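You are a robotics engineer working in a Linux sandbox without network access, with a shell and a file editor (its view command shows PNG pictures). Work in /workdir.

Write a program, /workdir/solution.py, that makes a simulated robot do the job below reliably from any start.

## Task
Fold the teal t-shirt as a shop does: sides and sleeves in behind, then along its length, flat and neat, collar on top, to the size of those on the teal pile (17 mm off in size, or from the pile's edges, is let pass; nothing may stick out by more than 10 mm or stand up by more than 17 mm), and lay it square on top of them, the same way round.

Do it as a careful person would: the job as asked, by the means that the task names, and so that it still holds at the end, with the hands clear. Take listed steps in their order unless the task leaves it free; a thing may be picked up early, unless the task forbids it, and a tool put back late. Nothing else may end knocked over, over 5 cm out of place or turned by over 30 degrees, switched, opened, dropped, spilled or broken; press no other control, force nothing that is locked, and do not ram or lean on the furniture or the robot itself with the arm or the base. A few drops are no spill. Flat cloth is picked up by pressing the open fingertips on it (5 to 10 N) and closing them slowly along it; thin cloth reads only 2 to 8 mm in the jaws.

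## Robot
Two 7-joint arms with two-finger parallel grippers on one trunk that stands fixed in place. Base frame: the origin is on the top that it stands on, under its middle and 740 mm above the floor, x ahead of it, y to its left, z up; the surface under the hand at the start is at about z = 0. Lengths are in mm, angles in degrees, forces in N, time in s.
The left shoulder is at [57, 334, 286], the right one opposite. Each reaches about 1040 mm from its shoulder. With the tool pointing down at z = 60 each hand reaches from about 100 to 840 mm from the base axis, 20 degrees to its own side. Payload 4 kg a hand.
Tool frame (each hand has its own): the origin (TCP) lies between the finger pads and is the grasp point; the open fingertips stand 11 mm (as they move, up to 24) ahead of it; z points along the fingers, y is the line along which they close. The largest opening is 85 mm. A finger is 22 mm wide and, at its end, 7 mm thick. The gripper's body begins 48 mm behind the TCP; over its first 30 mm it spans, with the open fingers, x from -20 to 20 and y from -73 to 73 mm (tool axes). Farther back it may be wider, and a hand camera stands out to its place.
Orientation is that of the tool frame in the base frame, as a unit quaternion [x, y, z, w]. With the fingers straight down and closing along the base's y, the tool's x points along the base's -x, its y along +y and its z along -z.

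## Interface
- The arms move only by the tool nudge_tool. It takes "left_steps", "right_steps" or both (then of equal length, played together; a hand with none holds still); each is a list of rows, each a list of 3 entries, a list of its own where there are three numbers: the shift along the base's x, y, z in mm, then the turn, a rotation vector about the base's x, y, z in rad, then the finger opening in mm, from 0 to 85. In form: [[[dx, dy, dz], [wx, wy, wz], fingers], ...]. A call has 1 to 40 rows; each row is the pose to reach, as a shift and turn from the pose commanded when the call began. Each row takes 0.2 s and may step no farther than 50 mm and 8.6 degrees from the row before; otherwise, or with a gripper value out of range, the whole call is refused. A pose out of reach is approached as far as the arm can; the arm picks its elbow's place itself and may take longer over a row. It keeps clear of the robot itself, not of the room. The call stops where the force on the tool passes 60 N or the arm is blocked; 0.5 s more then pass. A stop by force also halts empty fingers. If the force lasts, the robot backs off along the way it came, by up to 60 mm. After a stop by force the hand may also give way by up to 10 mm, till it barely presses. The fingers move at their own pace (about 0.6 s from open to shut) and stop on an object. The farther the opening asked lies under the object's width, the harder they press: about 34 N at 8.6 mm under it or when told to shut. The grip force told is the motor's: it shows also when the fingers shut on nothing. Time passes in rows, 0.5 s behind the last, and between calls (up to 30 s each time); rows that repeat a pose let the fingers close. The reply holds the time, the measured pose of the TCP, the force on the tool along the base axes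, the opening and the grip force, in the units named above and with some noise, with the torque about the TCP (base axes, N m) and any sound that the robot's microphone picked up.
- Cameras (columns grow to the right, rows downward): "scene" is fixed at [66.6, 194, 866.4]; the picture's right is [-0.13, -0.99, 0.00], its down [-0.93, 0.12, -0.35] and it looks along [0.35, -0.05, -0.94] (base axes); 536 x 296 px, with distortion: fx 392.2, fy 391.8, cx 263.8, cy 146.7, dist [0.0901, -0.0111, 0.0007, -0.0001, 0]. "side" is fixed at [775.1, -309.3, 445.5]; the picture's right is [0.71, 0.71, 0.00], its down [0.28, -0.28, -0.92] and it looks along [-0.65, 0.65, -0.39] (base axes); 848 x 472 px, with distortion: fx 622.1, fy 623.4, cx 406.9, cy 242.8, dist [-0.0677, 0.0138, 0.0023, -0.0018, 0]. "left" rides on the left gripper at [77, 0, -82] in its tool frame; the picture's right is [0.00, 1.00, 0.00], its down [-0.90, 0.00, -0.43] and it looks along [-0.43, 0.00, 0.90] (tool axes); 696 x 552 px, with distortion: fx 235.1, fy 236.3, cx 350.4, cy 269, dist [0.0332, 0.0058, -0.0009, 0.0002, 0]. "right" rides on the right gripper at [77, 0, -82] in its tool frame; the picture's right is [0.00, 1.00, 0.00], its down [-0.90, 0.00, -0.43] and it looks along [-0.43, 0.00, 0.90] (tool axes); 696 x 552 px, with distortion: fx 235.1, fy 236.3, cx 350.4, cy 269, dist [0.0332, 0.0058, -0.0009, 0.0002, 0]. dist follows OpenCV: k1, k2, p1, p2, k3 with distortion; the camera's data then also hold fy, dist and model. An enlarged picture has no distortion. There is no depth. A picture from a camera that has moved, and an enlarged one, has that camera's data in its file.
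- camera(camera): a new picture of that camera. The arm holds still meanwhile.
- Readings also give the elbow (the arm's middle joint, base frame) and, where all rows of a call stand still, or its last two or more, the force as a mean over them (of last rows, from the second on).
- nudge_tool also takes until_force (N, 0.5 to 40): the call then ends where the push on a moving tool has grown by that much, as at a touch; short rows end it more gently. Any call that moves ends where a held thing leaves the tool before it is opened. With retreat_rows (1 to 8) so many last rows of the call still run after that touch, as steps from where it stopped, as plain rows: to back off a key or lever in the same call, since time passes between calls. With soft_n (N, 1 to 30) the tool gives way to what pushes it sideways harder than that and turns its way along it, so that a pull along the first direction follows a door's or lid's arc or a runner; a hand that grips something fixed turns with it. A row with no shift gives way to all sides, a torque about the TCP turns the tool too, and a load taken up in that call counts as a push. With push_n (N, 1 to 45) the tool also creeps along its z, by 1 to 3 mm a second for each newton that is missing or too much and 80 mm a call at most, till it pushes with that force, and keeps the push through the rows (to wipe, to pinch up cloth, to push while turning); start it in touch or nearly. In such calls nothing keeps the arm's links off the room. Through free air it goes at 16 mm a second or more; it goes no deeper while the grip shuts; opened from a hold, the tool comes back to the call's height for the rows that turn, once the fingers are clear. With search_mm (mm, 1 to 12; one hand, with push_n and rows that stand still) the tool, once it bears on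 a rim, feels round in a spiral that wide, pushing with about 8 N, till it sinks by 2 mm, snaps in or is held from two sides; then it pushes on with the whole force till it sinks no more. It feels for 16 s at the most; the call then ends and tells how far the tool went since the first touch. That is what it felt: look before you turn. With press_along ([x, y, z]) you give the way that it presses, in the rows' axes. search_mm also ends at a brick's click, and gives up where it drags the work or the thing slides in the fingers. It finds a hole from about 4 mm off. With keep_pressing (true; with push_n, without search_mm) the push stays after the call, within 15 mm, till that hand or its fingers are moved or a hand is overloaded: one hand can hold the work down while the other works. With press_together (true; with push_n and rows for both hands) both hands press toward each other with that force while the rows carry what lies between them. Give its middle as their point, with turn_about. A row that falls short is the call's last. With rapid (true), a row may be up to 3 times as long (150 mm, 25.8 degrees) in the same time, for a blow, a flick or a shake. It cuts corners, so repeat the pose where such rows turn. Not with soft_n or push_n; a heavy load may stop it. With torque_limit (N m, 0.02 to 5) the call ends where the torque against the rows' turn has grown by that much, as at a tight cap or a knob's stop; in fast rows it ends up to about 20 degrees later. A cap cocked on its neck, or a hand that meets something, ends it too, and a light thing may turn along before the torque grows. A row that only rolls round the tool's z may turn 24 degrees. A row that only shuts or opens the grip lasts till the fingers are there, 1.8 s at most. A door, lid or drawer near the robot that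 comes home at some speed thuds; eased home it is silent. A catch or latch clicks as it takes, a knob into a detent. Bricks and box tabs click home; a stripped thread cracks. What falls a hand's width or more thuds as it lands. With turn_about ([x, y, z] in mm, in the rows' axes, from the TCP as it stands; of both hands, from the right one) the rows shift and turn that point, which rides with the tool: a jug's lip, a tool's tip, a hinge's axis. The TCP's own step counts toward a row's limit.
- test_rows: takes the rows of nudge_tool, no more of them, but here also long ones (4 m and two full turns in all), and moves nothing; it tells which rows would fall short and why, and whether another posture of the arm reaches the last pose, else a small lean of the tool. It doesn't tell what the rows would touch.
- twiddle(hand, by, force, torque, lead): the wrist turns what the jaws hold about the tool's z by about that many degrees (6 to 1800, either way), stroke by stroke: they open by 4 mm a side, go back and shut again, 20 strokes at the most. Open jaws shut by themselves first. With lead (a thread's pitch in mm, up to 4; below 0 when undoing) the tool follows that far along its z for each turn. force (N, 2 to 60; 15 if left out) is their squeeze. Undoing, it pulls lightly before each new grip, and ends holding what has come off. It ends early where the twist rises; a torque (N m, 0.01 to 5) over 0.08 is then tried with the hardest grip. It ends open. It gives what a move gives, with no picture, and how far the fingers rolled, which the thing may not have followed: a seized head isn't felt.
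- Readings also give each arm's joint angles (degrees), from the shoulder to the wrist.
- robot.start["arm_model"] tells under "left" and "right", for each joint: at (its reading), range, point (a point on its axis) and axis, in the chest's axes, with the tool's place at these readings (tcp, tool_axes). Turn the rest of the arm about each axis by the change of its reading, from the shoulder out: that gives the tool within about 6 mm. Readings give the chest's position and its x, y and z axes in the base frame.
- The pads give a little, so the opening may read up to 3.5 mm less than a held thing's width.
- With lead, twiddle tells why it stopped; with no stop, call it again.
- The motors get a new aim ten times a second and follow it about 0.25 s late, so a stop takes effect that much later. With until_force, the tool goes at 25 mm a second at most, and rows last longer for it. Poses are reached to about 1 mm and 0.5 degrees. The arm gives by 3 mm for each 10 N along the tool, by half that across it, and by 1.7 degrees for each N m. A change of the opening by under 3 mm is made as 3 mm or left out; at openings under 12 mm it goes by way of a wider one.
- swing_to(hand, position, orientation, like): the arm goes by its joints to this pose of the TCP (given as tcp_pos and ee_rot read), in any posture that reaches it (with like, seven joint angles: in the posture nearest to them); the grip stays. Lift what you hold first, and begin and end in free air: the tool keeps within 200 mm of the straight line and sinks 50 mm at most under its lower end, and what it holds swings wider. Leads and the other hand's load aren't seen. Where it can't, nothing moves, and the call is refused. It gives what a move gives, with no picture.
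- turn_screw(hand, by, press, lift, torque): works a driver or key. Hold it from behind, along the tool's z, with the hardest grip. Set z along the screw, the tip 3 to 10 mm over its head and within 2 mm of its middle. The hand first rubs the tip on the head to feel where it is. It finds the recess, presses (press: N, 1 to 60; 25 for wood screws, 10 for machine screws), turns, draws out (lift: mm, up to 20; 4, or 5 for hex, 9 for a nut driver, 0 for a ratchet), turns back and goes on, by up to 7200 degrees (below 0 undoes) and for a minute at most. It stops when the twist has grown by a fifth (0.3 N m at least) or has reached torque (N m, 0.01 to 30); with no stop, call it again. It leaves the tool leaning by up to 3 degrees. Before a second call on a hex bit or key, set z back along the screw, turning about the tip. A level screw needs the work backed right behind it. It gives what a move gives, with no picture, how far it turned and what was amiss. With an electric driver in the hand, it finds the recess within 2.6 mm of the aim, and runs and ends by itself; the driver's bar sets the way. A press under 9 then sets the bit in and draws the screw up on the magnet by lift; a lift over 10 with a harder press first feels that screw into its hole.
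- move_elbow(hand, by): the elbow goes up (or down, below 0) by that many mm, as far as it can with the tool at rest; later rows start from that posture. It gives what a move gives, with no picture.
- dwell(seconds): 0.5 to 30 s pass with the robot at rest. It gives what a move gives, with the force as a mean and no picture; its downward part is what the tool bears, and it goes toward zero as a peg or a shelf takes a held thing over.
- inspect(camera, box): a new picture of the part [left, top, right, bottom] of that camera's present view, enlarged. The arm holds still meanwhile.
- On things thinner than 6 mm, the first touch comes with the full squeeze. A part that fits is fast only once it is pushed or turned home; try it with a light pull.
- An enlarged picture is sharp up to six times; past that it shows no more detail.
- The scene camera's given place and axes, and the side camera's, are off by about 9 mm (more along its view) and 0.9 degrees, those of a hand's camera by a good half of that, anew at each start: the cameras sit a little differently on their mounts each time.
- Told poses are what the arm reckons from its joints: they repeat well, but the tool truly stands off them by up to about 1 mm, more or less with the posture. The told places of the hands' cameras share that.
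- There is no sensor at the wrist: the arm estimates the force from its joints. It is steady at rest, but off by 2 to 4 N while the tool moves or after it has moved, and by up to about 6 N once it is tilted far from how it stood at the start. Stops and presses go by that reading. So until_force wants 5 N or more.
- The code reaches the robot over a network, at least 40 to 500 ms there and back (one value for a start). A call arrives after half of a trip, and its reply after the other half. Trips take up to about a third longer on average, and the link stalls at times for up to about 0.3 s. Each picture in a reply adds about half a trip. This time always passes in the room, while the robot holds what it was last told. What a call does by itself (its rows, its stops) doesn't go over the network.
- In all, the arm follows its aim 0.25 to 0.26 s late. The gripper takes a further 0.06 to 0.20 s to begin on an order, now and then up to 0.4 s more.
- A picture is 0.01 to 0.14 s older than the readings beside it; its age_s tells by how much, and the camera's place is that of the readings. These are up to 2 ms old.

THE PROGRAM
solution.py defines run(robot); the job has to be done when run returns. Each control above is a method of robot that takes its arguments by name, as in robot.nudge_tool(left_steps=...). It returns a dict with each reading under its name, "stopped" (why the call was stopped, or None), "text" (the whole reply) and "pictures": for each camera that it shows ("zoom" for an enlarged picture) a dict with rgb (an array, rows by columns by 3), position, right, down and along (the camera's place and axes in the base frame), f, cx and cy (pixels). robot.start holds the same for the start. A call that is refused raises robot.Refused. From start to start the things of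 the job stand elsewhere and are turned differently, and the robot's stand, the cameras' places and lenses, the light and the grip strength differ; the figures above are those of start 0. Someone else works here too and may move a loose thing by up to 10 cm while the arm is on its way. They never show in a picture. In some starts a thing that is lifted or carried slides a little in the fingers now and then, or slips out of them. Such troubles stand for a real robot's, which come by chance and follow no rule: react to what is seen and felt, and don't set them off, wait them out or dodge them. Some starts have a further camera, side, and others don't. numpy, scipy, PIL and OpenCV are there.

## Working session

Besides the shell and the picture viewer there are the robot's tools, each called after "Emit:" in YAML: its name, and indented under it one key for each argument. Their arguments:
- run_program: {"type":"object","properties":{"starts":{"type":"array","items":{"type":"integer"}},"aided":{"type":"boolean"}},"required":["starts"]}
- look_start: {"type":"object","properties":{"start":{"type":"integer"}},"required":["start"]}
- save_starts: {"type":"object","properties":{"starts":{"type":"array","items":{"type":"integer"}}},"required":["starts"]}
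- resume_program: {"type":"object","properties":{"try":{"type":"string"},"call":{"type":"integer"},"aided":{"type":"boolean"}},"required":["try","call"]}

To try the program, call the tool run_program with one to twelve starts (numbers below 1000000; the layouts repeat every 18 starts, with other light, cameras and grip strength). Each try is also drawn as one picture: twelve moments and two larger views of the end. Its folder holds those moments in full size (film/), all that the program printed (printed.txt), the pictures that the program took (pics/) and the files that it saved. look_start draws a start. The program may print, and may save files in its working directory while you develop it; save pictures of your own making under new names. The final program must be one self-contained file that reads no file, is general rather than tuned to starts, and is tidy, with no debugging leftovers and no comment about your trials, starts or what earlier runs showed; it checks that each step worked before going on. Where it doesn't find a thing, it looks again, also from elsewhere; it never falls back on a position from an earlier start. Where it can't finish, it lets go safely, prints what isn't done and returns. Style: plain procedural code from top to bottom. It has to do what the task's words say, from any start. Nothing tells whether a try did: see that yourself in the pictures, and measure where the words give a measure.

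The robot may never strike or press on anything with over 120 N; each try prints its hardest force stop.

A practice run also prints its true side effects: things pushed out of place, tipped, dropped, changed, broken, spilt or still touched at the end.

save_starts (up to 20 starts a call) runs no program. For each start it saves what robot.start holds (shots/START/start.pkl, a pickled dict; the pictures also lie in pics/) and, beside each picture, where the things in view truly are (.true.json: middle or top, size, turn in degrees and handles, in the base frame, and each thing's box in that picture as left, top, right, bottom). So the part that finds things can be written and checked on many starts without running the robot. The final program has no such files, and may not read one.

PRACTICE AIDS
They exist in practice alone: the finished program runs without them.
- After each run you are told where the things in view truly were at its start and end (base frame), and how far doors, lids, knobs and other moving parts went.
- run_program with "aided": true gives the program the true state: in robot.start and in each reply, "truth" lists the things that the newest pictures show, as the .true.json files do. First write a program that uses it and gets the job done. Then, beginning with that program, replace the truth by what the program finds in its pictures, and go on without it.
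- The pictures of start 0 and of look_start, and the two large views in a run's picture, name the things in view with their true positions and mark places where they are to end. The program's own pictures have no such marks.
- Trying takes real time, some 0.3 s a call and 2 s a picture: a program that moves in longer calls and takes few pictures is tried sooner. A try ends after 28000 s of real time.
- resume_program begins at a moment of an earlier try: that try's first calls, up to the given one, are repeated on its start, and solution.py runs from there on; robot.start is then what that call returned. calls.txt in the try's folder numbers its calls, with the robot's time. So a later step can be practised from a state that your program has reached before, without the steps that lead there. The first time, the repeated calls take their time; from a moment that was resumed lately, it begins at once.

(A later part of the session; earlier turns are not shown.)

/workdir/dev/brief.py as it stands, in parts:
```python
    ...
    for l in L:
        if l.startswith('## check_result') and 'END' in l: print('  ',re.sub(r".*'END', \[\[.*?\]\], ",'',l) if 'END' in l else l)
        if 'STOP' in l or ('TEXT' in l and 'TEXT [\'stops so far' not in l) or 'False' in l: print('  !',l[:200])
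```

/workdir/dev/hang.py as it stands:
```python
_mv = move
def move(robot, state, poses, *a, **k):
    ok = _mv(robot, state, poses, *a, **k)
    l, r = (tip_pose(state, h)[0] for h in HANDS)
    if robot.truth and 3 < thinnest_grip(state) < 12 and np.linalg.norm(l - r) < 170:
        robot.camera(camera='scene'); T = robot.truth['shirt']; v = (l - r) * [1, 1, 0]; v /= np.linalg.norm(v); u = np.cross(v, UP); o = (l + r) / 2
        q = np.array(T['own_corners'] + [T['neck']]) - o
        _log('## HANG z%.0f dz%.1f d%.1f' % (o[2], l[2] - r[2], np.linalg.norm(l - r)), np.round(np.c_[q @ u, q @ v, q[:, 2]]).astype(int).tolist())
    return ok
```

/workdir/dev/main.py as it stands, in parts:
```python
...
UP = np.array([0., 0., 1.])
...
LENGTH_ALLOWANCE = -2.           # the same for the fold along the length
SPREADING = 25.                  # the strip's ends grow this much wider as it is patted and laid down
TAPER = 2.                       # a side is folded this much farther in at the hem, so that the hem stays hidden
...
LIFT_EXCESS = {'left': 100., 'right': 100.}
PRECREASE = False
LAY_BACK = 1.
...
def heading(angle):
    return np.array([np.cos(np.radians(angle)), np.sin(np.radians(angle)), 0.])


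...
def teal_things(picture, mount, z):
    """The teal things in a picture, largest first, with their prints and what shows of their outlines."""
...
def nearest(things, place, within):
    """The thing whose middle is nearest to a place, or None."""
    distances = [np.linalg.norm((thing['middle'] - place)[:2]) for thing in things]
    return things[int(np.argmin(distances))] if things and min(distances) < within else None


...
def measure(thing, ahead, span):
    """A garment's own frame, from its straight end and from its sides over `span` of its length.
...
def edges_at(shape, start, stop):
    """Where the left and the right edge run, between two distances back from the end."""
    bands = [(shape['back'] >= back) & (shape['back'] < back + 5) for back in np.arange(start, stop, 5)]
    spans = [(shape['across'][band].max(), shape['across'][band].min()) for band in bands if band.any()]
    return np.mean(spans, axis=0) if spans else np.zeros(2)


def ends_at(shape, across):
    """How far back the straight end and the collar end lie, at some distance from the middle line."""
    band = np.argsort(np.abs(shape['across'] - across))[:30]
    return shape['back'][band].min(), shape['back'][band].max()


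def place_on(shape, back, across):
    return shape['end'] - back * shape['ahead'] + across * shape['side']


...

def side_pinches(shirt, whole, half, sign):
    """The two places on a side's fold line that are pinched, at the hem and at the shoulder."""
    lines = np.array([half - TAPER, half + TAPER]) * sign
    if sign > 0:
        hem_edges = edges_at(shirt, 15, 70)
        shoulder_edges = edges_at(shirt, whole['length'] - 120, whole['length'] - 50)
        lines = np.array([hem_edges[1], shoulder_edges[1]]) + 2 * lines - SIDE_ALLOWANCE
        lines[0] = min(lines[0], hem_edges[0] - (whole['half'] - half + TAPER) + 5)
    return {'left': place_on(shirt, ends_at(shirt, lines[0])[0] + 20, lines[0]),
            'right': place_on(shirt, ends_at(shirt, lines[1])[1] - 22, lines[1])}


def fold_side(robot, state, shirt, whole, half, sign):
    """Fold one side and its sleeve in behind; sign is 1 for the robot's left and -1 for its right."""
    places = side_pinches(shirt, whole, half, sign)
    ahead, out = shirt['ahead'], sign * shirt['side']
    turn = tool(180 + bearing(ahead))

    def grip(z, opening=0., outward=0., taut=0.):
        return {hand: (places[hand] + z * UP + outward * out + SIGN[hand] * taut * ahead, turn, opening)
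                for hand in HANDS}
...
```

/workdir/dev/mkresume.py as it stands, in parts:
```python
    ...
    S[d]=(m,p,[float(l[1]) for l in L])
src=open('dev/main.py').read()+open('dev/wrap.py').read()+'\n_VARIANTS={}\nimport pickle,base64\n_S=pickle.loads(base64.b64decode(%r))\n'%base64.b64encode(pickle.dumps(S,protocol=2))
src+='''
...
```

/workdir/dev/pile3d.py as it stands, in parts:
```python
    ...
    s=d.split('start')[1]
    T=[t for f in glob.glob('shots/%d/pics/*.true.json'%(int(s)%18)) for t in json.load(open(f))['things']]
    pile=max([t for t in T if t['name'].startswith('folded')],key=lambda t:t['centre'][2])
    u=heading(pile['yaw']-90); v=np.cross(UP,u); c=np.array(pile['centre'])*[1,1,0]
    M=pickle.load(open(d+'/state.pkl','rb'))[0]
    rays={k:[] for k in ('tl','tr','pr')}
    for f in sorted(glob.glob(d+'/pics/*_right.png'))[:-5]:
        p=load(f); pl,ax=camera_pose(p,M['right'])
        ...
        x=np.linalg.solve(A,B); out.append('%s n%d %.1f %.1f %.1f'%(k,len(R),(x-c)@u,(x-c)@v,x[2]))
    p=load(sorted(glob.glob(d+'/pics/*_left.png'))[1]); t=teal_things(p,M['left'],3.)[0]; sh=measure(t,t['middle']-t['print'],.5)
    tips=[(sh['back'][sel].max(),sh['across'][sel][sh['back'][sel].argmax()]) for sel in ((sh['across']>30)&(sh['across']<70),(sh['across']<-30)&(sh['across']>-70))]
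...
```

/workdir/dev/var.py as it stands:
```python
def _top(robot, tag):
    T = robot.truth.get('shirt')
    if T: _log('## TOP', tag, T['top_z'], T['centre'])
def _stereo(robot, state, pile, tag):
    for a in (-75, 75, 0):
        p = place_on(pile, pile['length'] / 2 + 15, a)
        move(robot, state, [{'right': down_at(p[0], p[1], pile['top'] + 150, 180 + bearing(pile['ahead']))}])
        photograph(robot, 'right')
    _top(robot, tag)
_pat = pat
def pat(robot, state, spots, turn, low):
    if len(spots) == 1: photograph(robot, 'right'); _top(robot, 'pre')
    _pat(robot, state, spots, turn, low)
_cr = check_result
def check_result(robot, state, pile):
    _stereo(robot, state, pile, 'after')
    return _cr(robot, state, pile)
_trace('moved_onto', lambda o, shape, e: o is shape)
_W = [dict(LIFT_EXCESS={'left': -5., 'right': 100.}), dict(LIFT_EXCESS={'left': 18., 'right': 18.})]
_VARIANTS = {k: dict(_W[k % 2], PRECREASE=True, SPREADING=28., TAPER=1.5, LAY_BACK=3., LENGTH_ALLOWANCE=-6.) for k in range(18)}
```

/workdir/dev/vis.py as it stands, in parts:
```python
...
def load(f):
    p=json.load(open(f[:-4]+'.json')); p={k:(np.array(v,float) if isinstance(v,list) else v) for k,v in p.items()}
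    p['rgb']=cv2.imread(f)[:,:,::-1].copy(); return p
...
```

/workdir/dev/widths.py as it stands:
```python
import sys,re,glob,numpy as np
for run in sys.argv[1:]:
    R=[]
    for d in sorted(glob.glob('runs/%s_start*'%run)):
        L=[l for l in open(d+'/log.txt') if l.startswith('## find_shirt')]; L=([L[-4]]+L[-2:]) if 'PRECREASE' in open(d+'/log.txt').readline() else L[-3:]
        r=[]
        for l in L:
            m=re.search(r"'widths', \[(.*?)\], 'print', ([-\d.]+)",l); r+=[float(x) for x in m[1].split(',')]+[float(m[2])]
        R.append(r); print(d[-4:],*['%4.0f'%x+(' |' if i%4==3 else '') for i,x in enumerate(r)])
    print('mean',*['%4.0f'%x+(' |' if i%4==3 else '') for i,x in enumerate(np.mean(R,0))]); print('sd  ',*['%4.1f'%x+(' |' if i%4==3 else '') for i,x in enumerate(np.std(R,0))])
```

Emit:
run_program:
  starts: [2922,2923,2924,2925,2926,2927,2928,2929,2930,2931,2932,2933]
  aided: true

```text
start 2922: the program ran to its end; ended at 304 s after 123 calls; force stops 0; side effects: none; picture: runs/024_start2922/film.png
truly, at the start (base frame, mm): teal t-shirt middle [320.0, 54.0, 2.0], its own corners (two of the hem, then the upper outer ends) [[568.0, -87.0, 2.0], [533.0, 244.0, 2.0], [179.0, 293.0, 3.0], [235.0, -208.0, 2.0]], the middle of its top edge [118.0, 33.0, 2.0], 100% lying open; folded teal t-shirt middle [312.0, -365.0, 31.0], turned 117.0 degrees; folded teal t-shirt middle [300.0, -360.0, 10.0], turned 114.0 degrees
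truly, at the end (base frame, mm): teal t-shirt middle [320.0, -361.0, 54.0], its own corners (two of the hem, then the upper outer ends) [[238.0, -403.0, 43.0], [195.0, -347.0, 47.0], [329.0, -439.0, 58.0], [268.0, -351.0, 58.0]], the middle of its top edge [228.0, -413.0, 51.0], 27% lying open; folded teal t-shirt middle [312.0, -365.0, 31.0], turned 117.0 degrees; folded teal t-shirt middle [300.0, -360.0, 10.0], turned 114.0 degrees
The shirt is folded and lies square on the pile.

start 2923: the program ran to its end; ended at 335 s after 114 calls; force stops 0; side effects: none; picture: runs/024_start2923/film.png
truly, at the start (base frame, mm): teal t-shirt middle [352.0, 103.0, 2.0], its own corners (two of the hem, then the upper outer ends) [[584.0, -63.0, 2.0], [583.0, 270.0, 2.0], [236.0, 354.0, 3.0], [238.0, -150.0, 3.0]], the middle of its top edge [149.0, 102.0, 2.0], 100% lying open; folded teal t-shirt middle [321.0, -362.0, 31.0], turned 61.0 degrees; folded teal t-shirt middle [318.0, -355.0, 10.0], turned 58.0 degrees
truly, at the end (base frame, mm): teal t-shirt middle [329.0, -368.0, 54.0], its own corners (two of the hem, then the upper outer ends) [[240.0, -324.0, 49.0], [242.0, -311.0, 52.0], [266.0, -407.0, 58.0], [284.0, -350.0, 57.0]], the middle of its top edge [240.0, -304.0, 54.0], 26% lying open; folded teal t-shirt middle [321.0, -362.0, 31.0], turned 61.0 degrees; folded teal t-shirt middle [318.0, -355.0, 10.0], turned 58.0 degrees
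The shirt is folded and lies square on the pile.

start 2924: the program ran to its end; ended at 290 s after 120 calls; force stops 0; side effects: none; picture: runs/024_start2924/film.png
truly, at the start (base frame, mm): teal t-shirt middle [342.0, 27.0, 2.0], its own corners (two of the hem, then the upper outer ends) [[579.0, -131.0, 2.0], [567.0, 201.0, 2.0], [218.0, 275.0, 3.0], [234.0, -226.0, 4.0]], the middle of its top edge [139.0, 19.0, 2.0], 100% lying open; folded teal t-shirt middle [312.0, -354.0, 31.0], turned 76.0 degrees; folded teal t-shirt middle [304.0, -342.0, 10.0], turned 74.0 degrees
truly, at the end (base frame, mm): teal t-shirt middle [316.0, -356.0, 53.0], its own corners (two of the hem, then the upper outer ends) [[223.0, -327.0, 57.0], [220.0, -305.0, 56.0], [250.0, -401.0, 58.0], [255.0, -319.0, 58.0]], the middle of its top edge [218.0, -319.0, 59.0], 27% lying open; folded teal t-shirt middle [312.0, -354.0, 31.0], turned 76.0 degrees; folded teal t-shirt middle [304.0, -342.0, 10.0], turned 74.0 degrees
The shirt is folded and lies square on the pile.

start 2925: the program ran to its end; ended at 302 s after 120 calls; force stops 0; side effects: none; picture: runs/024_start2925/film.png
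truly, at the start (base frame, mm): teal t-shirt middle [299.0, 94.0, 2.0], its own corners (two of the hem, then the upper outer ends) [[538.0, -62.0, 2.0], [522.0, 271.0, 2.0], [173.0, 340.0, 3.0], [196.0, -164.0, 3.0]], the middle of its top edge [96.0, 84.0, 2.0], 100% lying open; folded teal t-shirt middle [338.0, -391.0, 31.0], turned 95.0 degrees
truly, at the end (base frame, mm): teal t-shirt middle [348.0, -396.0, 53.0], its own corners (two of the hem, then the upper outer ends) [[245.0, -417.0, 50.0], [236.0, -383.0, 51.0], [322.0, -471.0, 57.0], [322.0, -400.0, 60.0]], the middle of its top edge [239.0, -402.0, 54.0], 26% lying open; folded teal t-shirt middle [338.0, -391.0, 31.0], turned 95.0 degrees; folded teal t-shirt middle [325.0, -388.0, 10.0], turned 93.0 degrees
The shirt is folded and lies square on the pile.

start 2926: the program ran to its end; ended at 330 s after 121 calls; force stops 0; side effects: none; picture: runs/024_start2926/film.png
truly, at the start (base frame, mm): teal t-shirt middle [301.0, 79.0, 2.0], its own corners (two of the hem, then the upper outer ends) [[515.0, -109.0, 2.0], [547.0, 223.0, 2.0], [211.0, 342.0, 3.0], [162.0, -161.0, 3.0]], the middle of its top edge [99.0, 99.0, 2.0], 100% lying open; folded teal t-shirt middle [317.0, -398.0, 31.0], turned 102.0 degrees; folded teal t-shirt middle [303.0, -398.0, 10.0], turned 99.0 degrees
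truly, at the end (base frame, mm): teal t-shirt middle [326.0, -399.0, 53.0], its own corners (two of the hem, then the upper outer ends) [[241.0, -426.0, 47.0], [211.0, -385.0, 49.0], [314.0, -477.0, 55.0], [283.0, -404.0, 51.0]], the middle of its top edge [218.0, -424.0, 54.0], 27% lying open; folded teal t-shirt middle [317.0, -398.0, 31.0], turned 102.0 degrees; folded teal t-shirt middle [303.0, -398.0, 10.0], turned 99.0 degrees
The shirt is folded and lies square on the pile.

start 2927: the program ran to its end; ended at 295 s after 114 calls; force stops 0; side effects: none; picture: runs/024_start2927/film.png
truly, at the start (base frame, mm): teal t-shirt middle [370.0, 97.0, 2.0], its own corners (two of the hem, then the upper outer ends) [[611.0, -56.0, 2.0], [591.0, 276.0, 2.0], [241.0, 342.0, 3.0], [270.0, -162.0, 3.0]], the middle of its top edge [167.0, 85.0, 2.0], 100% lying open; folded teal t-shirt middle [342.0, -350.0, 31.0], turned 94.0 degrees; folded teal t-shirt middle [329.0, -344.0, 10.0], turned 91.0 degrees
truly, at the end (base frame, mm): teal t-shirt middle [354.0, -350.0, 54.0], its own corners (two of the hem, then the upper outer ends) [[255.0, -363.0, 49.0], [254.0, -346.0, 59.0], [312.0, -415.0, 58.0], [306.0, -330.0, 55.0]], the middle of its top edge [245.0, -344.0, 61.0], 27% lying open; folded teal t-shirt middle [342.0, -350.0, 31.0], turned 94.0 degrees; folded teal t-shirt middle [329.0, -344.0, 10.0], turned 91.0 degrees
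The shirt is folded and lies square on the pile.

start 2928: the program ran to its end; ended at 315 s after 114 calls; force stops 0; side effects: none; picture: runs/024_start2928/film.png
truly, at the start (base frame, mm): teal t-shirt middle [355.0, 99.0, 2.0], its own corners (two of the hem, then the upper outer ends) [[605.0, -38.0, 2.0], [565.0, 292.0, 2.0], [212.0, 336.0, 2.0], [272.0, -165.0, 3.0]], the middle of its top edge [154.0, 75.0, 2.0], 100% lying open; folded teal t-shirt middle [339.0, -390.0, 31.0], turned 92.0 degrees; folded teal t-shirt middle [328.0, -383.0, 10.0], turned 89.0 degrees
truly, at the end (base frame, mm): teal t-shirt middle [345.0, -395.0, 53.0], its own corners (two of the hem, then the upper outer ends) [[262.0, -402.0, 59.0], [239.0, -380.0, 48.0], [309.0, -466.0, 55.0], [297.0, -419.0, 55.0]], the middle of its top edge [239.0, -391.0, 49.0], 26% lying open; folded teal t-shirt middle [339.0, -390.0, 31.0], turned 92.0 degrees; folded teal t-shirt middle [328.0, -383.0, 10.0], turned 89.0 degrees
The shirt is folded and lies square on the pile.

start 2929: the program ran to its end; ended at 282 s after 114 calls; force stops 0; side effects: none; picture: runs/024_start2929/film.png
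truly, at the start (base frame, mm): teal t-shirt middle [361.0, 96.0, 2.0], its own corners (two of the hem, then the upper outer ends) [[607.0, -47.0, 2.0], [576.0, 284.0, 2.0], [223.0, 336.0, 3.0], [271.0, -166.0, 3.0]], the middle of its top edge [159.0, 77.0, 2.0], 100% lying open; folded teal t-shirt middle [328.0, -420.0, 31.0], turned 91.0 degrees; folded teal t-shirt middle [317.0, -412.0, 10.0], turned 89.0 degrees
truly, at the end (base frame, mm): teal t-shirt middle [335.0, -421.0, 52.0], its own corners (two of the hem, then the upper outer ends) [[237.0, -426.0, 52.0], [224.0, -404.0, 50.0], [301.0, -494.0, 53.0], [295.0, -401.0, 57.0]], the middle of its top edge [227.0, -420.0, 54.0], 26% lying open; folded teal t-shirt middle [328.0, -420.0, 31.0], turned 91.0 degrees; folded teal t-shirt middle [317.0, -412.0, 10.0], turned 89.0 degrees
The shirt is folded and lies square on the pile.

start 2930: the program ran to its end; ended at 285 s after 120 calls; force stops 0; side effects: none; picture: runs/024_start2930/film.png
truly, at the start (base frame, mm): teal t-shirt middle [344.0, 73.0, 2.0], its own corners (two of the hem, then the upper outer ends) [[584.0, -81.0, 2.0], [566.0, 251.0, 2.0], [216.0, 318.0, 3.0], [243.0, -186.0, 3.0]], the middle of its top edge [141.0, 62.0, 2.0], 100% lying open; folded teal t-shirt middle [378.0, -401.0, 31.0], turned 122.0 degrees
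truly, at the end (base frame, mm): teal t-shirt middle [386.0, -397.0, 54.0], its own corners (two of the hem, then the upper outer ends) [[299.0, -454.0, 50.0], [309.0, -447.0, 53.0], [379.0, -481.0, 54.0], [333.0, -407.0, 50.0]], the middle of its top edge [292.0, -453.0, 51.0], 26% lying open; folded teal t-shirt middle [378.0, -401.0, 31.0], turned 122.0 degrees; folded teal t-shirt middle [366.0, -397.0, 10.0], turned 119.0 degrees
The shirt is folded and lies square on the pile.

start 2931: the program ran to its end; ended at 278 s after 114 calls; force stops 0; side effects: none; picture: runs/024_start2931/film.png
truly, at the start (base frame, mm): teal t-shirt middle [386.0, 96.0, 2.0], its own corners (two of the hem, then the upper outer ends) [[623.0, -64.0, 2.0], [612.0, 269.0, 2.0], [264.0, 344.0, 3.0], [279.0, -160.0, 3.0]], the middle of its top edge [183.0, 89.0, 2.0], 100% lying open; folded teal t-shirt middle [390.0, -340.0, 31.0], turned 104.0 degrees; folded teal t-shirt middle [377.0, -341.0, 10.0], turned 101.0 degrees
truly, at the end (base frame, mm): teal t-shirt middle [396.0, -337.0, 52.0], its own corners (two of the hem, then the upper outer ends) [[299.0, -371.0, 53.0], [298.0, -354.0, 56.0], [364.0, -407.0, 55.0], [353.0, -320.0, 57.0]], the middle of its top edge [291.0, -346.0, 58.0], 26% lying open; folded teal t-shirt middle [390.0, -340.0, 31.0], turned 104.0 degrees; folded teal t-shirt middle [377.0, -341.0, 10.0], turned 101.0 degrees
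The shirt is folded and lies square on the pile.

start 2932: the program ran to its end; ended at 286 s after 114 calls; force stops 0; side effects: none; picture: runs/024_start2932/film.png
truly, at the start (base frame, mm): teal t-shirt middle [381.0, 65.0, 2.0], its own corners (two of the hem, then the upper outer ends) [[619.0, -93.0, 2.0], [606.0, 240.0, 2.0], [256.0, 312.0, 3.0], [276.0, -192.0, 3.0]], the middle of its top edge [178.0, 57.0, 2.0], 100% lying open; folded teal t-shirt middle [337.0, -411.0, 31.0], turned 95.0 degrees; folded teal t-shirt middle [323.0, -407.0, 10.0], turned 92.0 degrees
truly, at the end (base frame, mm): teal t-shirt middle [348.0, -411.0, 54.0], its own corners (two of the hem, then the upper outer ends) [[247.0, -409.0, 52.0], [241.0, -400.0, 49.0], [320.0, -485.0, 53.0], [299.0, -405.0, 51.0]], the middle of its top edge [240.0, -416.0, 56.0], 25% lying open; folded teal t-shirt middle [337.0, -411.0, 31.0], turned 95.0 degrees; folded teal t-shirt middle [323.0, -407.0, 10.0], turned 92.0 degrees
The shirt is folded and lies square on the pile.

start 2933: the program ran to its end; ended at 322 s after 120 calls; force stops 0; side effects: none; picture: runs/024_start2933/film.png
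truly, at the start (base frame, mm): teal t-shirt middle [322.0, 71.0, 2.0], its own corners (two of the hem, then the upper outer ends) [[509.0, -144.0, 2.0], [586.0, 179.0, 2.0], [269.0, 343.0, 3.0], [152.0, -147.0, 3.0]], the middle of its top edge [125.0, 118.0, 2.0], 100% lying open; folded teal t-shirt middle [326.0, -382.0, 31.0], turned 65.0 degrees; folded teal t-shirt middle [322.0, -376.0, 10.0], turned 63.0 degrees
truly, at the end (base frame, mm): teal t-shirt middle [338.0, -390.0, 54.0], its own corners (two of the hem, then the upper outer ends) [[237.0, -360.0, 51.0], [248.0, -345.0, 54.0], [274.0, -430.0, 55.0], [301.0, -376.0, 57.0]], the middle of its top edge [246.0, -331.0, 59.0], 26% lying open; folded teal t-shirt middle [326.0, -382.0, 31.0], turned 65.0 degrees; folded teal t-shirt middle [322.0, -376.0, 10.0], turned 63.0 degrees
The shirt is folded and lies square on the pile.
```

```bash
cd /workdir; python3 dev/widths.py 024; python3 dev/extent.py 024; for d in runs/024_start*; do head -1 $d/log.txt | cut -c1-60 | tr '\n' ' '; grep -h "TOP" $d/log.txt | awk '{printf "%s ", $4}'; echo; done; python3 dev/final_view.py /tmp/f024.png 024
```

```text
2922  234  240  270  -40 |  168  165  164    1 |  174  167  171   -2 |
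2923  242  251  275  -37 |  171  172  172    7 |  176  174  179    7 |
2924  238  242  272  -39 |  159  161  168    2 |  164  164  173    3 |
2925  241  242  269  -41 |  169  167  167    6 |  176  171  173    6 |
2926  232  241  274  -42 |  170  168  167    0 |  178  171  175    1 |
2927  236  244  270  -40 |  166  167  167    5 |  173  173  177    4 |
2928  242  246  276  -40 |  168  166  171    6 |  171  170  177    6 |
2929  241  243  274  -39 |  157  163  170    3 |  165  164  173    2 |
2930  247  250  269  -39 |  156  160  166   10 |  164  162  176   12 |
2931  250  245  275  -40 |  163  161  166   17 |  164  165  172   11 |
2932  238  247  270  -39 |  167  168  168    4 |  173  170  174    6 |
2933  247  252  279  -37 |  172  168  172   11 |  179  171  179    9 |
mean  241  245  273  -39 |  165  165  168    6 |  171  168  175    5 |
sd    5.3  3.9  3.1  1.4 |  5.2  3.3  2.5  4.4 |  5.6  3.8  2.5  4.0 |
  2922   113  -116  -101   102  -100   229   202   171   183   201     0     1
  2923   117  -119  -105    95   -91   236   186   175   176   183    -3     2
  2924   112  -123  -112   101  -100   235   201   163   180   200     2     1
  2925   116  -126  -107    88  -102   242   189   169   180   189     1    -7
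  2926   111  -126  -110    88   -99   238   187   175   180   187    -2    -6
  2927   119  -120  -107    96   -94   239   189   173   184   189    -1     1
  2928   111  -123  -103    87   -98   234   185   173   176   184    -2    -6
  2929   115  -123  -107    92   -99   238   191   165   175   190     2    -3
  2930   116  -122  -105    90   -96   238   186   163   174   186    -1    -3
  2931   115  -119  -106   101   -97   234   198   164   179   198     1     3
  2932   117  -118  -106    91   -89   234   180   168   172   178    -1     1
  2933   120  -115  -104    89   -90   235   180   173   176   176    -3     0
        fold  tips  neck  left right     L     W    wF    wM    wS    cF    cS
   024   115  -121  -106    93   -96   236   190   169   178   188    -0    -1
    sd   2.7   3.4   3.0   5.4   4.1   3.0   7.1   4.4   3.6   7.7   1.6   3.3
layout 6 {'LIFT_EXCESS': {'left': -5.0, 'right': 100.0}, 'PR 78.0 71.0 
layout 7 {'LIFT_EXCESS': {'left': 18.0, 'right': 18.0}, 'PRE 76.0 73.0 
layout 8 {'LIFT_EXCESS': {'left': -5.0, 'right': 100.0}, 'PR 77.0 70.0 
layout 9 {'LIFT_EXCESS': {'left': 18.0, 'right': 18.0}, 'PRE 76.0 71.0 
layout 10 {'LIFT_EXCESS': {'left': -5.0, 'right': 100.0}, 'P 75.0 72.0 
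layout 11 {'LIFT_EXCESS': {'left': 18.0, 'right': 18.0}, 'PR 78.0 70.0 
layout 12 {'LIFT_EXCESS': {'left': -5.0, 'right': 100.0}, 'P 76.0 73.0 
layout 13 {'LIFT_EXCESS': {'left': 18.0, 'right': 18.0}, 'PR 73.0 68.0 
layout 14 {'LIFT_EXCESS': {'left': -5.0, 'right': 100.0}, 'P 80.0 73.0 
layout 15 {'LIFT_EXCESS': {'left': 18.0, 'right': 18.0}, 'PR 75.0 70.0 
layout 16 {'LIFT_EXCESS': {'left': -5.0, 'right': 100.0}, 'P 77.0 75.0 
layout 17 {'LIFT_EXCESS': {'left': 18.0, 'right': 18.0}, 'PR 74.0 72.0 
```

View /tmp/f024.png

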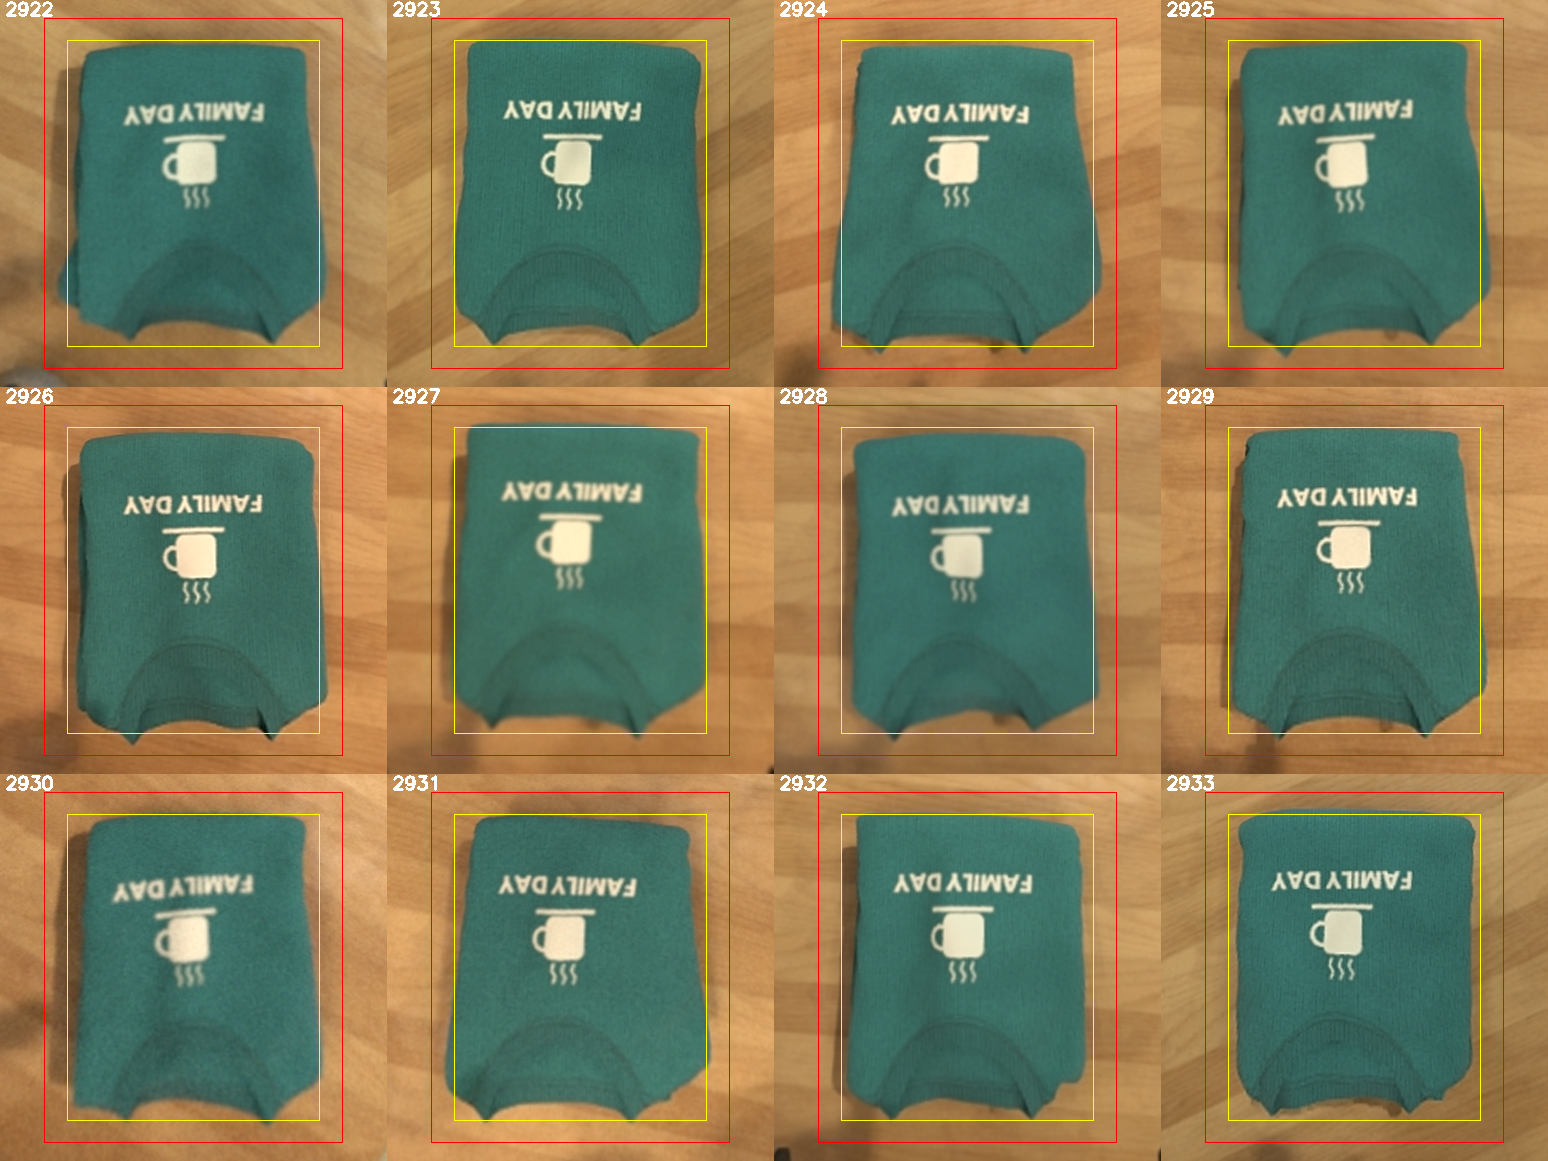

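```bash
cd /workdir; cut -c1-170 runs/024_start2922/log.txt | grep -n -A14 "## find_shirt" | sed -n 30,75p | cut -c1-200
```

```text
51-42 nudge t=99.0 | l 395,82,409.2 Fz0.1 gap 85.3/0 | r 340,-330,284.5 Fz-0.5 gap 84.8/0  
52-43 camera {'camera': 'left'}
53:## find_shirt ([600.1, 96.5, 6.9, 436.3, 1.0], 'widths', [238.8, 242.3, 274.5], 'print', -41.5, ([[1, -44, 2], [2, 121, 3], [-341, 208, 7], [-343, 7, 1], [-426, -43, 2]],
54-44 nudge t=103.2 | l 575,133,58.3 Fz0.8 gap 44.8/0 | r 195,87,58.9 Fz0.9 gap 44.4/0  
55-45 camera {'camera': 'left'}
56-46 camera {'camera': 'right'}
57-## still_there True
58-47 nudge t=105.0 | l 576,134,36.3 Fz0.2 gap 44.8/0 | r 194,86,34.8 Fz1.2 gap 44.4/0  
59-48 nudge t=106.3 | l 576,133,24.4 Fz2.8 gap 45.2/0 | r 196,87,24.4 Fz4.7 gap 44.4/0  
60-49 nudge t=113.2 | l 578,132,26.5 Fz8.0 gap 4.8/6 | r 196,88,26.3 Fz8.6 gap 5.2/4  
61-## pinch (True, [4.8, 5.2])
62-50 nudge t=114.0 | l 573,134,34.0 Fz0.5 gap 4.1/4 | r 193,86,36.3 Fz1.0 gap 4.8/4  
63-51 nudge t=118.5 | l 581,140,32.6 Fz2.4 gap 4.3/4 | r 189,92,31.8 Fz0.6 gap 4.8/4  
64-52 nudge t=120.2 | l 581,141,76.6 Fz0.0 gap 44.4/0 | r 188,91,77.7 Fz1.1 gap 44.0/0  
65-53 nudge t=121.6 | l 581,140,177.3 Fz1.2 gap 44.4/0 | r 188,91,177.2 Fz0.7 gap 44.0/0  
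66-## fold_side True
67-54 nudge t=125.3 | l 396,76,408.2 Fz1.1 gap 85.3/0 | r 340,-328,283.8 Fz0.2 gap 85.3/0  
--
69:## find_shirt ([600.6, 75.2, 6.3, 436.7, 1.0], 'widths', [167.6, 164.8, 163.8], 'print', 0.7, ([[-1, -15, 2], [0, 19, 2], [-338, -78, 12], [-342, 23, 13], [-428, 3, 2]], 
70-56 nudge t=129.4 | l 594,3,65.7 Fz1.2 gap 0.0/20 | r 390,-20,65.2 Fz0.2 gap 0.0/16  
71-57 nudge t=134.4 | l 549,-2,66.0 Fz0.3 gap 0.0/20 | r 344,-23,65.9 Fz1.5 gap 0.0/17  
72-58 nudge t=139.3 | l 480,-8,64.7 Fz0.7 gap 0.0/19 | r 276,-31,66.0 Fz0.9 gap 0.0/17  
73-59 nudge t=144.3 | l 413,-16,65.4 Fz0.6 gap 0.0/19 | r 209,-42,64.9 Fz-0.5 gap 0.0/17  
74-60 nudge t=145.4 | l 412,-16,126.0 Fz-0.1 gap 0.0/19 | r 208,-41,125.5 Fz-1.4 gap 0.0/17  
75-61 nudge t=147.8 | l 580,143,65.6 Fz0.3 gap 0.0/19 | r 374,119,65.1 Fz0.1 gap 0.0/17  
76-62 nudge t=152.9 | l 533,138,65.4 Fz1.2 gap 0.0/19 | r 330,115,66.7 Fz0.4 gap 0.0/17  
77-63 nudge t=157.8 | l 466,130,65.1 Fz-0.3 gap 0.0/19 | r 261,103,64.6 Fz1.3 gap 0.0/17  
78-64 nudge t=162.8 | l 397,122,65.9 Fz0.6 gap 0.0/20 | r 193,96,65.5 Fz0.7 gap 0.0/17  
79-65 nudge t=164.0 | l 398,122,125.4 Fz-0.3 gap 0.0/20 | r 193,96,126.0 Fz0.7 gap 0.0/17  
80-66 nudge t=166.3 | l 598,17,65.2 Fz0.8 gap 0.0/20 | r 394,-28,65.5 Fz0.4 gap 0.0/17  
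81-67 nudge t=171.4 | l 555,-9,66.2 Fz0.8 gap 0.0/20 | r 347,-31,65.4 Fz1.4 gap 0.0/17  
82-68 nudge t=176.4 | l 486,-18,65.5 Fz1.1 gap 0.0/19 | r 278,-40,64.9 Fz0.0 gap 0.0/17  
83-69 nudge t=181.3 | l 417,-25,65.3 Fz-0.1 gap 0.0/20 | r 209,-50,66.1 Fz0.7 gap 0.0/16  
--
97:## find_shirt ([595.0, 76.9, 6.9, 430.2, 1.0], 'widths', [174.5, 167.1, 171.2], 'print', -2.1, ([[3, -18, 2], [3, 21, 2], [-329, -76, 5], [-336, 23, 13], [-420, -1, 2]], 
98-82 nudge t=214.2 | l 374,113,85.7 Fz0.6 gap 62.0/0 | r 388,-10,86.2 Fz0.0 gap 62.4/0  
99-83 TEST ['left hand would fall short: row 3, 4 (row 3: the arm would meet the other arm; short by 56.0 mm and 0.0 degrees; another posture of the arm reaches the last pos
100-84 TEST ['left hand would fall short: row 3 (row 3: the arm would meet the other arm; short by 35.0 mm and 0.0 degrees; another posture of the arm reaches the last pose)'
101-85 TEST ['left hand would fall short: row 3, 4, 5 (row 3: the arm would meet the other arm; short by 55.0 mm and 0.0 degrees; another posture of the arm reaches the last 
102-86 TEST ['every row is in reach']
103-87 camera {'camera': 'left'}
104-88 camera {'camera': 'right'}
105-## still_there True
106-89 nudge t=217.8 | l 374,114,37.3 Fz1.3 gap 62.0/0 | r 388,-11,38.1 Fz1.7 gap 62.4/0  
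107-90 nudge t=219.0 | l 373,113,25.0 Fz5.6 gap 62.4/0 | r 389,-9,24.8 Fz1.5 gap 62.4/0  
108-91 nudge t=222.5 | l 373,113,29.7 Fz7.6 gap 6.9/15 | r 391,-8,29.9 Fz7.1 gap 7.6/21  
```

```bash
cd /workdir; cat > dev/lines.py <<'E'
import sys,re,glob,ast,os,json,pickle; sys.path.insert(0,'dev')
from vis import load
from main import *
R=[]
for run in sys.argv[1:]:
  for d in sorted(glob.glob('runs/%s_start*'%run)):
    L=open(d+'/log.txt').read().split('\n'); sh=None; P=[]; S=[]; cam=None
    M=pickle.load(open(d+'/state.pkl','rb'))[0]; nleft=0; F=sorted(glob.glob(d+'/pics/*_left.png')); F=[f for f in F if not os.path.basename(f).startswith('000')]
    for i,l in enumerate(L):
        if "camera {'camera': 'left'}" in l: nleft+=1
        if l.startswith('## find_shirt'): sh=ast.literal_eval(l[14:]); S.append((sh,F[nleft-1]))
        if l.startswith('## pinch (True'):
            m=re.search(r'l (-?\d+),(-?\d+),.*r (-?\d+),(-?\d+),',L[i-1]); v=heading(sh[0][2]+90)[:2]; o=np.array(sh[0][:2])
            a,b=(np.array([int(m[1]),int(m[2])])-o)@v,(np.array([int(m[3]),int(m[4])])-o)@v; T=sh[5][0]
            P.append((T[1][1]-166,a,b-T[4][1]))
    if len(P)!=3: continue
    row=[P[0][0]-P[0][1],-P[0][2],P[1][1]-P[1][0],P[1][2]]
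    for sh,f in S[-2:]:
        t=nearest(teal_things(load(f),M['left'],6.),np.array([380,60,0]),250); s=measure(t,t['middle']-t['print'],.85); T=sh[5][0]
        e=edges_at(s,s['length']-90,s['length']-45); row+=[T[4][1]-e[1],e[0]-T[4][1],sh[2][0],sh[2][1]]
    s=d.split('start')[1]
    T=[t for f in glob.glob('shots/%d/pics/*.true.json'%(int(s)%18)) for t in json.load(open(f))['things']]
    pile=max([t for t in T if t['name'].startswith('folded')],key=lambda t:t['centre'][2]); u=heading(pile['yaw']-90); v=np.cross(UP,u); c=np.array(pile['centre'])*[1,1,0]
    o=nearest(teal_things(load(sorted(glob.glob(d+'/pics/*_right.png'))[-1]),M['right'],54),c,150)['outline']-c; a,b=o@u,o@v
    E=ast.literal_eval([l for l in L if l.startswith('## check_result')][0][16:]); n=E[2][4][1]; k=(a<-30)
    row+=[n-b[k].min(),b[k].max()-n,np.ptp(b),n,E[4]]
    R.append(row); print(run,s,*['%4.0f'%x+(' |' if i in(1,3,7,11) else '') for i,x in enumerate(row)])
print('         h1   s1 |   h2   s2 |   sR   sL   wH   wM |   sR   sL   wH   wM |   fR   fL    W neck  top')
np.save('/tmp/lines.npy',np.array(R))
E
python3 dev/lines.py 020 021 023 024
```

```text
020 2163   87   88 |   78   89 |   88   88  166  170 |   87   93  179  173 |   90  100  189   -9   69
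020 2164   86   90 |   75   90 |   86   91  170  173 |   86   96  181  176 |   98   97  195    8   70
020 2166   86   87 |   76   84 |   88   85  170  171 |   86   95  186  171 |   96   96  192   -1   70
020 2167   85   88 |   86   90 |   90   88  181  179 |   86   95  183  180 |   94   98  193    3   71
020 2168   89   91 |   75   84 |   95   77  169  170 |   98   80  174  171 |  105   89  194   10   70
020 2174   84   87 |   87   87 |   93   85  176  178 |   93   90  184  180 |   99   96  195   -4   68
020 2177   86   89 |   84   87 |   90   86  175  172 |   90   94  181  176 |   94   98  193   -3   70
020 2181   84   88 |   88   89 |   84   91  179  174 |   86   93  184  176 |   92  100  191  -10   70
020 2182   86   90 |   84   87 |   89   86  173  175 |   89   93  185  177 |   92   96  188   -8   72
020 2184   85   88 |   85   87 |   88   90  172  171 |   86   97  178  177 |   99  102  200   -3   70
020 2185   88   89 |   79   89 |   89   87  174  174 |   88   94  185  178 |  104   97  201    2   68
020 2192   87   88 |   77   88 |   89   86  168  171 |   86   95  184  175 |  105  101  206    5   68
021 2520   85   86 |   85   83 |   97   80  173  176 |   97   84  179  179 |   90  106  196  -16   70
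021 2521   83   87 |   84   86 |   89   88  172  175 |   89   96  180  180 |   97   99  196   -1   72
021 2522   86   85 |   80   86 |   89   89  167  173 |   90   94  180  177 |   95  100  195   -3   72
021 2523   85   86 |   86   82 |   93   78  170  169 |   94   84  176  171 |   93  103  195   -9   69
021 2524   85   86 |   91   88 |   88   90  171  175 |   88   95  180  180 |   94   99  193   -6   69
021 2526   81   85 |   89   87 |   83   85  165  168 |   85   86  173  174 |   87  105  192   -1   70
021 2527   87   88 |   87   85 |   89   82  182  182 |   90   89  190  184 |   93   97  191   -8   69
021 2529   88   87 |   76   83 |   95   79  174  172 |   95   85  186  176 |  101  100  201    3   70
021 2530   85   86 |   78   82 |   94   78  175  172 |   96   80  185  176 |  105   87  192    6   70
021 2534   86   87 |   83   82 |   94   77  173  173 |   96   82  182  177 |  113   96  209    7   68
021 2535   86   85 |   71   85 |   87   89  170  171 |   91   91  179  177 |  104   89  193    8   69
021 2537   88   88 |   78   86 |   89   84  180  175 |   90   89  189  179 |   96   96  193  -10   71
023 2898   80   80 |   79   83 |   94   76  165  166 |   94   79  173  170 |  108   82  190    8   70
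023 2899   80   81 |   72   76 |   90   75  165  164 |   91   76  171  168 |   94   85  180    4   75
023 2900   78   79 |   78   82 |   94   78  181  176 |   93   83  187  177 |  115   84  198   19   70
023 2901   79   80 |   76   80 |   88   75  159  161 |   88   80  167  164 |   95   88  182    1   75
023 2902   81   81 |   76   85 |   85   77  158  161 |   86   82  162  165 |   92   93  185   -6   71
023 2903   81   81 |   70   78 |   97   71  190  173 |   98   77  200  178 |  115   95  211   10   73
023 2904   80   82 |   77   78 |   96   77  163  168 |   96   83  172  174 |  106   91  197    1   70
023 2905   80   80 |   72   85 |   78   85  163  162 |   81   85  166  164 |   89   93  182   -2   74
023 2906   80   82 |   74   84 |   95   79  174  175 |   97   80  181  179 |  107   89  196   12   71
023 2907   77   80 |   74   82 |   88   77  161  162 |   90   78  173  168 |   97   86  183    3   74
023 2908   80   80 |   70   77 |   89   76  157  162 |   89   79  162  163 |  102   82  184   10   75
023 2909   83   83 |   72   76 |  111   72  189  184 |  109   78  196  187 |  118   87  209   11   77
024 2922   83   83 |   83   83 |   88   75  168  165 |   88   82  174  167 |   95  107  202   -5   71
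024 2923   87   87 |   78   82 |   96   76  171  172 |   95   82  176  174 |  102   84  186   11   73
024 2924   82   84 |   82   81 |   92   76  159  161 |   94   78  164  164 |  111   90  201   11   70
024 2925   81   82 |   81   81 |   91   76  169  167 |   93   80  176  171 |  100   90  189   -2   71
024 2926   84   84 |   86   82 |   92   75  170  168 |   94   81  178  171 |   94   93  187   -5   72
024 2927   86   85 |   78   80 |   96   71  166  167 |   97   79  173  173 |  107   83  189   13   70
024 2928   86   85 |   73   81 |   97   73  168  166 |   98   78  171  170 |  100   85  185    2   73
024 2929   84   85 |   78   81 |   93   77  157  163 |   91   82  165  164 |  101   90  191    2   68
024 2930   85   83 |   67   82 |   90   76  156  160 |   94   79  164  162 |   97   89  186    1   73
024 2931   86   83 |   68   82 |   91   75  163  161 |   93   78  164  165 |  115   83  198   18   70
024 2932   86   84 |   77   81 |   89   79  167  168 |   93   81  173  170 |   92   88  180    3   75
024 2933   85   85 |   70   83 |   93   79  172  168 |   94   84  179  171 |  100   77  180   12   72
         h1   s1 |   h2   s2 |   sR   sL   wH   wM |   sR   sL   wH   wM |   fR   fL    W neck  top
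```

```bash
cd /workdir; python3 - <<'E'
s=open('dev/main.py').read()
old=s[s.index("def side_pinches("):s.index("def fold_side(")]
new='''def collar_middle(shirt):
    """Where the middle between the collar's two corners lies, across the shirt."""
    chest = (shirt['print'] - shirt['end']) @ shirt['side']
    reaches = [np.where(np.abs(shirt['across'] - chest - aside) < 35, shirt['back'], 0) for aside in (50, -50)]
    return np.mean([shirt['across'][back > back.max() - 1.5].mean() for back in reaches])


def side_pinches(shirt, whole, half, sign):
    """The two places on a side's fold line that are pinched, at the hem and at the shoulder."""
    left, right = edges_at(shirt, 15, 70)
    hem = left - whole['half'] + sign * (half - TAPER)
    if sign > 0:
        hem = max(hem, right + 2 * half - 25)
    shoulder = collar_middle(shirt) + sign * (half + TAPER)
    return {'left': place_on(shirt, ends_at(shirt, hem)[0] + 20, hem),
            'right': place_on(shirt, ends_at(shirt, shoulder)[1] - 22, shoulder)}


'''
s=s.replace(old,new)
open('dev/main.py','w').write(s)
s=open('dev/var.py').read()
s=s[:s.index('_W = [')]
s+="""_VARIANTS = {k: dict(LIFT_EXCESS={'left': 7., 'right': 100.}, PRECREASE=k % 2 == 0, SPREADING=26., TAPER=4., LAY_BACK=1., LENGTH_ALLOWANCE=-4.) for k in range(18)}
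"""
open('dev/var.py','w').write(s)
s=open('dev/widths.py').read()
s=s.replace("""'PRECREASE' in open""","""\"'PRECREASE': True\" in open""")
open('dev/widths.py','w').write(s)
E
cat > /tmp/t.py <<'E'
import sys,re,glob,ast,os,json,pickle; sys.path.insert(0,'dev')
from vis import load
from main import *
for run in sys.argv[1:]:
  for d in sorted(glob.glob('runs/%s_start*'%run)):
    L=open(d+'/log.txt').read().split('\n'); S=[]
    M=pickle.load(open(d+'/state.pkl','rb'))[0]; nleft=0; F=sorted(glob.glob(d+'/pics/*_left.png')); F=[f for f in F if not os.path.basename(f).startswith('000')]
    for i,l in enumerate(L):
        if "camera {'camera': 'left'}" in l: nleft+=1
        if l.startswith('## find_shirt'): sh=ast.literal_eval(l[14:]); S.append((sh,F[nleft-1]))
    out=[]
    for sh,f in S[:-2]:
        t=nearest(teal_things(load(f),M['left'],3. if sh[2][0]>300 else 6.),np.array([380,60,0]),250); s=measure(t,t['middle']-t['print'],.5); T=sh[5][0]
        out.append('%5.1f'%(collar_middle(s)-T[4][1]))
    print(d[-4:],*out,[l for l in L if l.startswith('## find_pile')][0][:70])
E
python3 /tmp/t.py 024 021; cat dev/main.py dev/wrap.py dev/var.py dev/hang.py > solution.py; python3 -c "import ast;ast.parse(open('solution.py').read())"
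```

```text
2922   2.0   1.6   2.1   2.4 ## find_pile ([408.7, -311.7, 27.6, 221.4, 185.3, 37.9, 1.0], ([[110, 
2923  -0.0   0.1   0.5 ## find_pile ([418.7, -417.0, -29.0, 222.3, 188.8, 37.4, 1.0], ([[112,
2924   1.2   0.7   2.0   1.5 ## find_pile ([418.7, -376.5, -12.9, 220.4, 186.1, 38.1, 1.0], ([[109,
2925   1.2   1.1   0.7   1.4 ## find_pile ([448.4, -377.4, 6.2, 220.8, 185.4, 38.9, 1.0], ([[111, 4
2926  -0.4  -0.7  -0.3   0.4 ## find_pile ([423.2, -372.7, 12.6, 221.7, 185.8, 35.3, 1.0], ([[109, 
2927  -0.6   0.3   0.4 ## find_pile ([452.5, -340.6, 4.3, 219.6, 184.6, 38.0, 1.0], ([[111, 2
2928   0.3   0.5   2.1 ## find_pile ([449.2, -384.8, 2.6, 221.3, 186.0, 35.7, 1.0], ([[110, 1
2929  -0.3   0.3   0.3 ## find_pile ([438.4, -414.8, 2.1, 221.1, 185.6, 37.4, 1.0], ([[111, 3
2930   0.6   0.3  -0.1   0.4 ## find_pile ([472.1, -342.3, 32.2, 221.0, 184.7, 37.9, 1.0], ([[111, 
2931   0.4   0.5   0.4 ## find_pile ([496.5, -312.1, 14.6, 221.4, 185.6, 35.2, 1.0], ([[110, 
2932  -0.1   1.1  -0.5 ## find_pile ([445.6, -399.8, 5.4, 221.0, 185.7, 37.4, 1.0], ([[109, 2
2933   1.5   0.4  -0.9   1.1 ## find_pile ([427.2, -429.5, -24.7, 222.2, 188.2, 38.4, 1.0], ([[112,
2520  -1.0  -0.7 ## find_pile ([522.3, -259.9, 20.3, 221.5, 185.4, 34.9, 1.0], ([[111, 
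2521   0.9   0.2   1.7 ## find_pile ([461.2, -328.6, -9.3, 222.5, 187.1, 36.7, 1.0], ([[112, 
2522   2.2   1.6   0.9 ## find_pile ([448.8, -406.3, -3.3, 221.9, 185.8, 39.4, 1.0], ([[114, 
2523   0.5   0.4 ## find_pile ([440.5, -290.9, 28.1, 220.6, 184.5, 38.7, 1.0], ([[112, 
2524   0.7   0.8   2.9 ## find_pile ([413.0, -402.7, -25.0, 222.3, 188.0, 36.8, 1.0], ([[111,
2526   1.3   0.8   1.2 ## find_pile ([408.3, -309.7, 28.1, 221.0, 185.4, 38.6, 1.0], ([[111, 
2527  -0.0  -0.3 ## find_pile ([418.9, -416.2, -28.9, 223.5, 189.5, 35.7, 1.0], ([[112,
2529  -0.2  -0.6  -1.5 ## find_pile ([448.0, -379.9, 5.8, 221.0, 185.8, 39.7, 1.0], ([[111, 1
2530  -0.8   0.1   0.4 ## find_pile ([425.8, -373.4, 12.4, 220.9, 186.0, 37.4, 1.0], ([[112, 
2534  -0.5  -0.6  -0.5 ## find_pile ([471.9, -341.1, 32.5, 221.6, 184.9, 37.8, 1.0], ([[111, 
2535   0.5  -1.0 ## find_pile ([498.8, -311.7, 14.4, 221.4, 185.5, 37.8, 1.0], ([[112, 
2537  -0.7  -0.1   0.7 ## find_pile ([425.4, -428.4, -24.8, 221.5, 187.6, 39.4, 1.0], ([[110,
```

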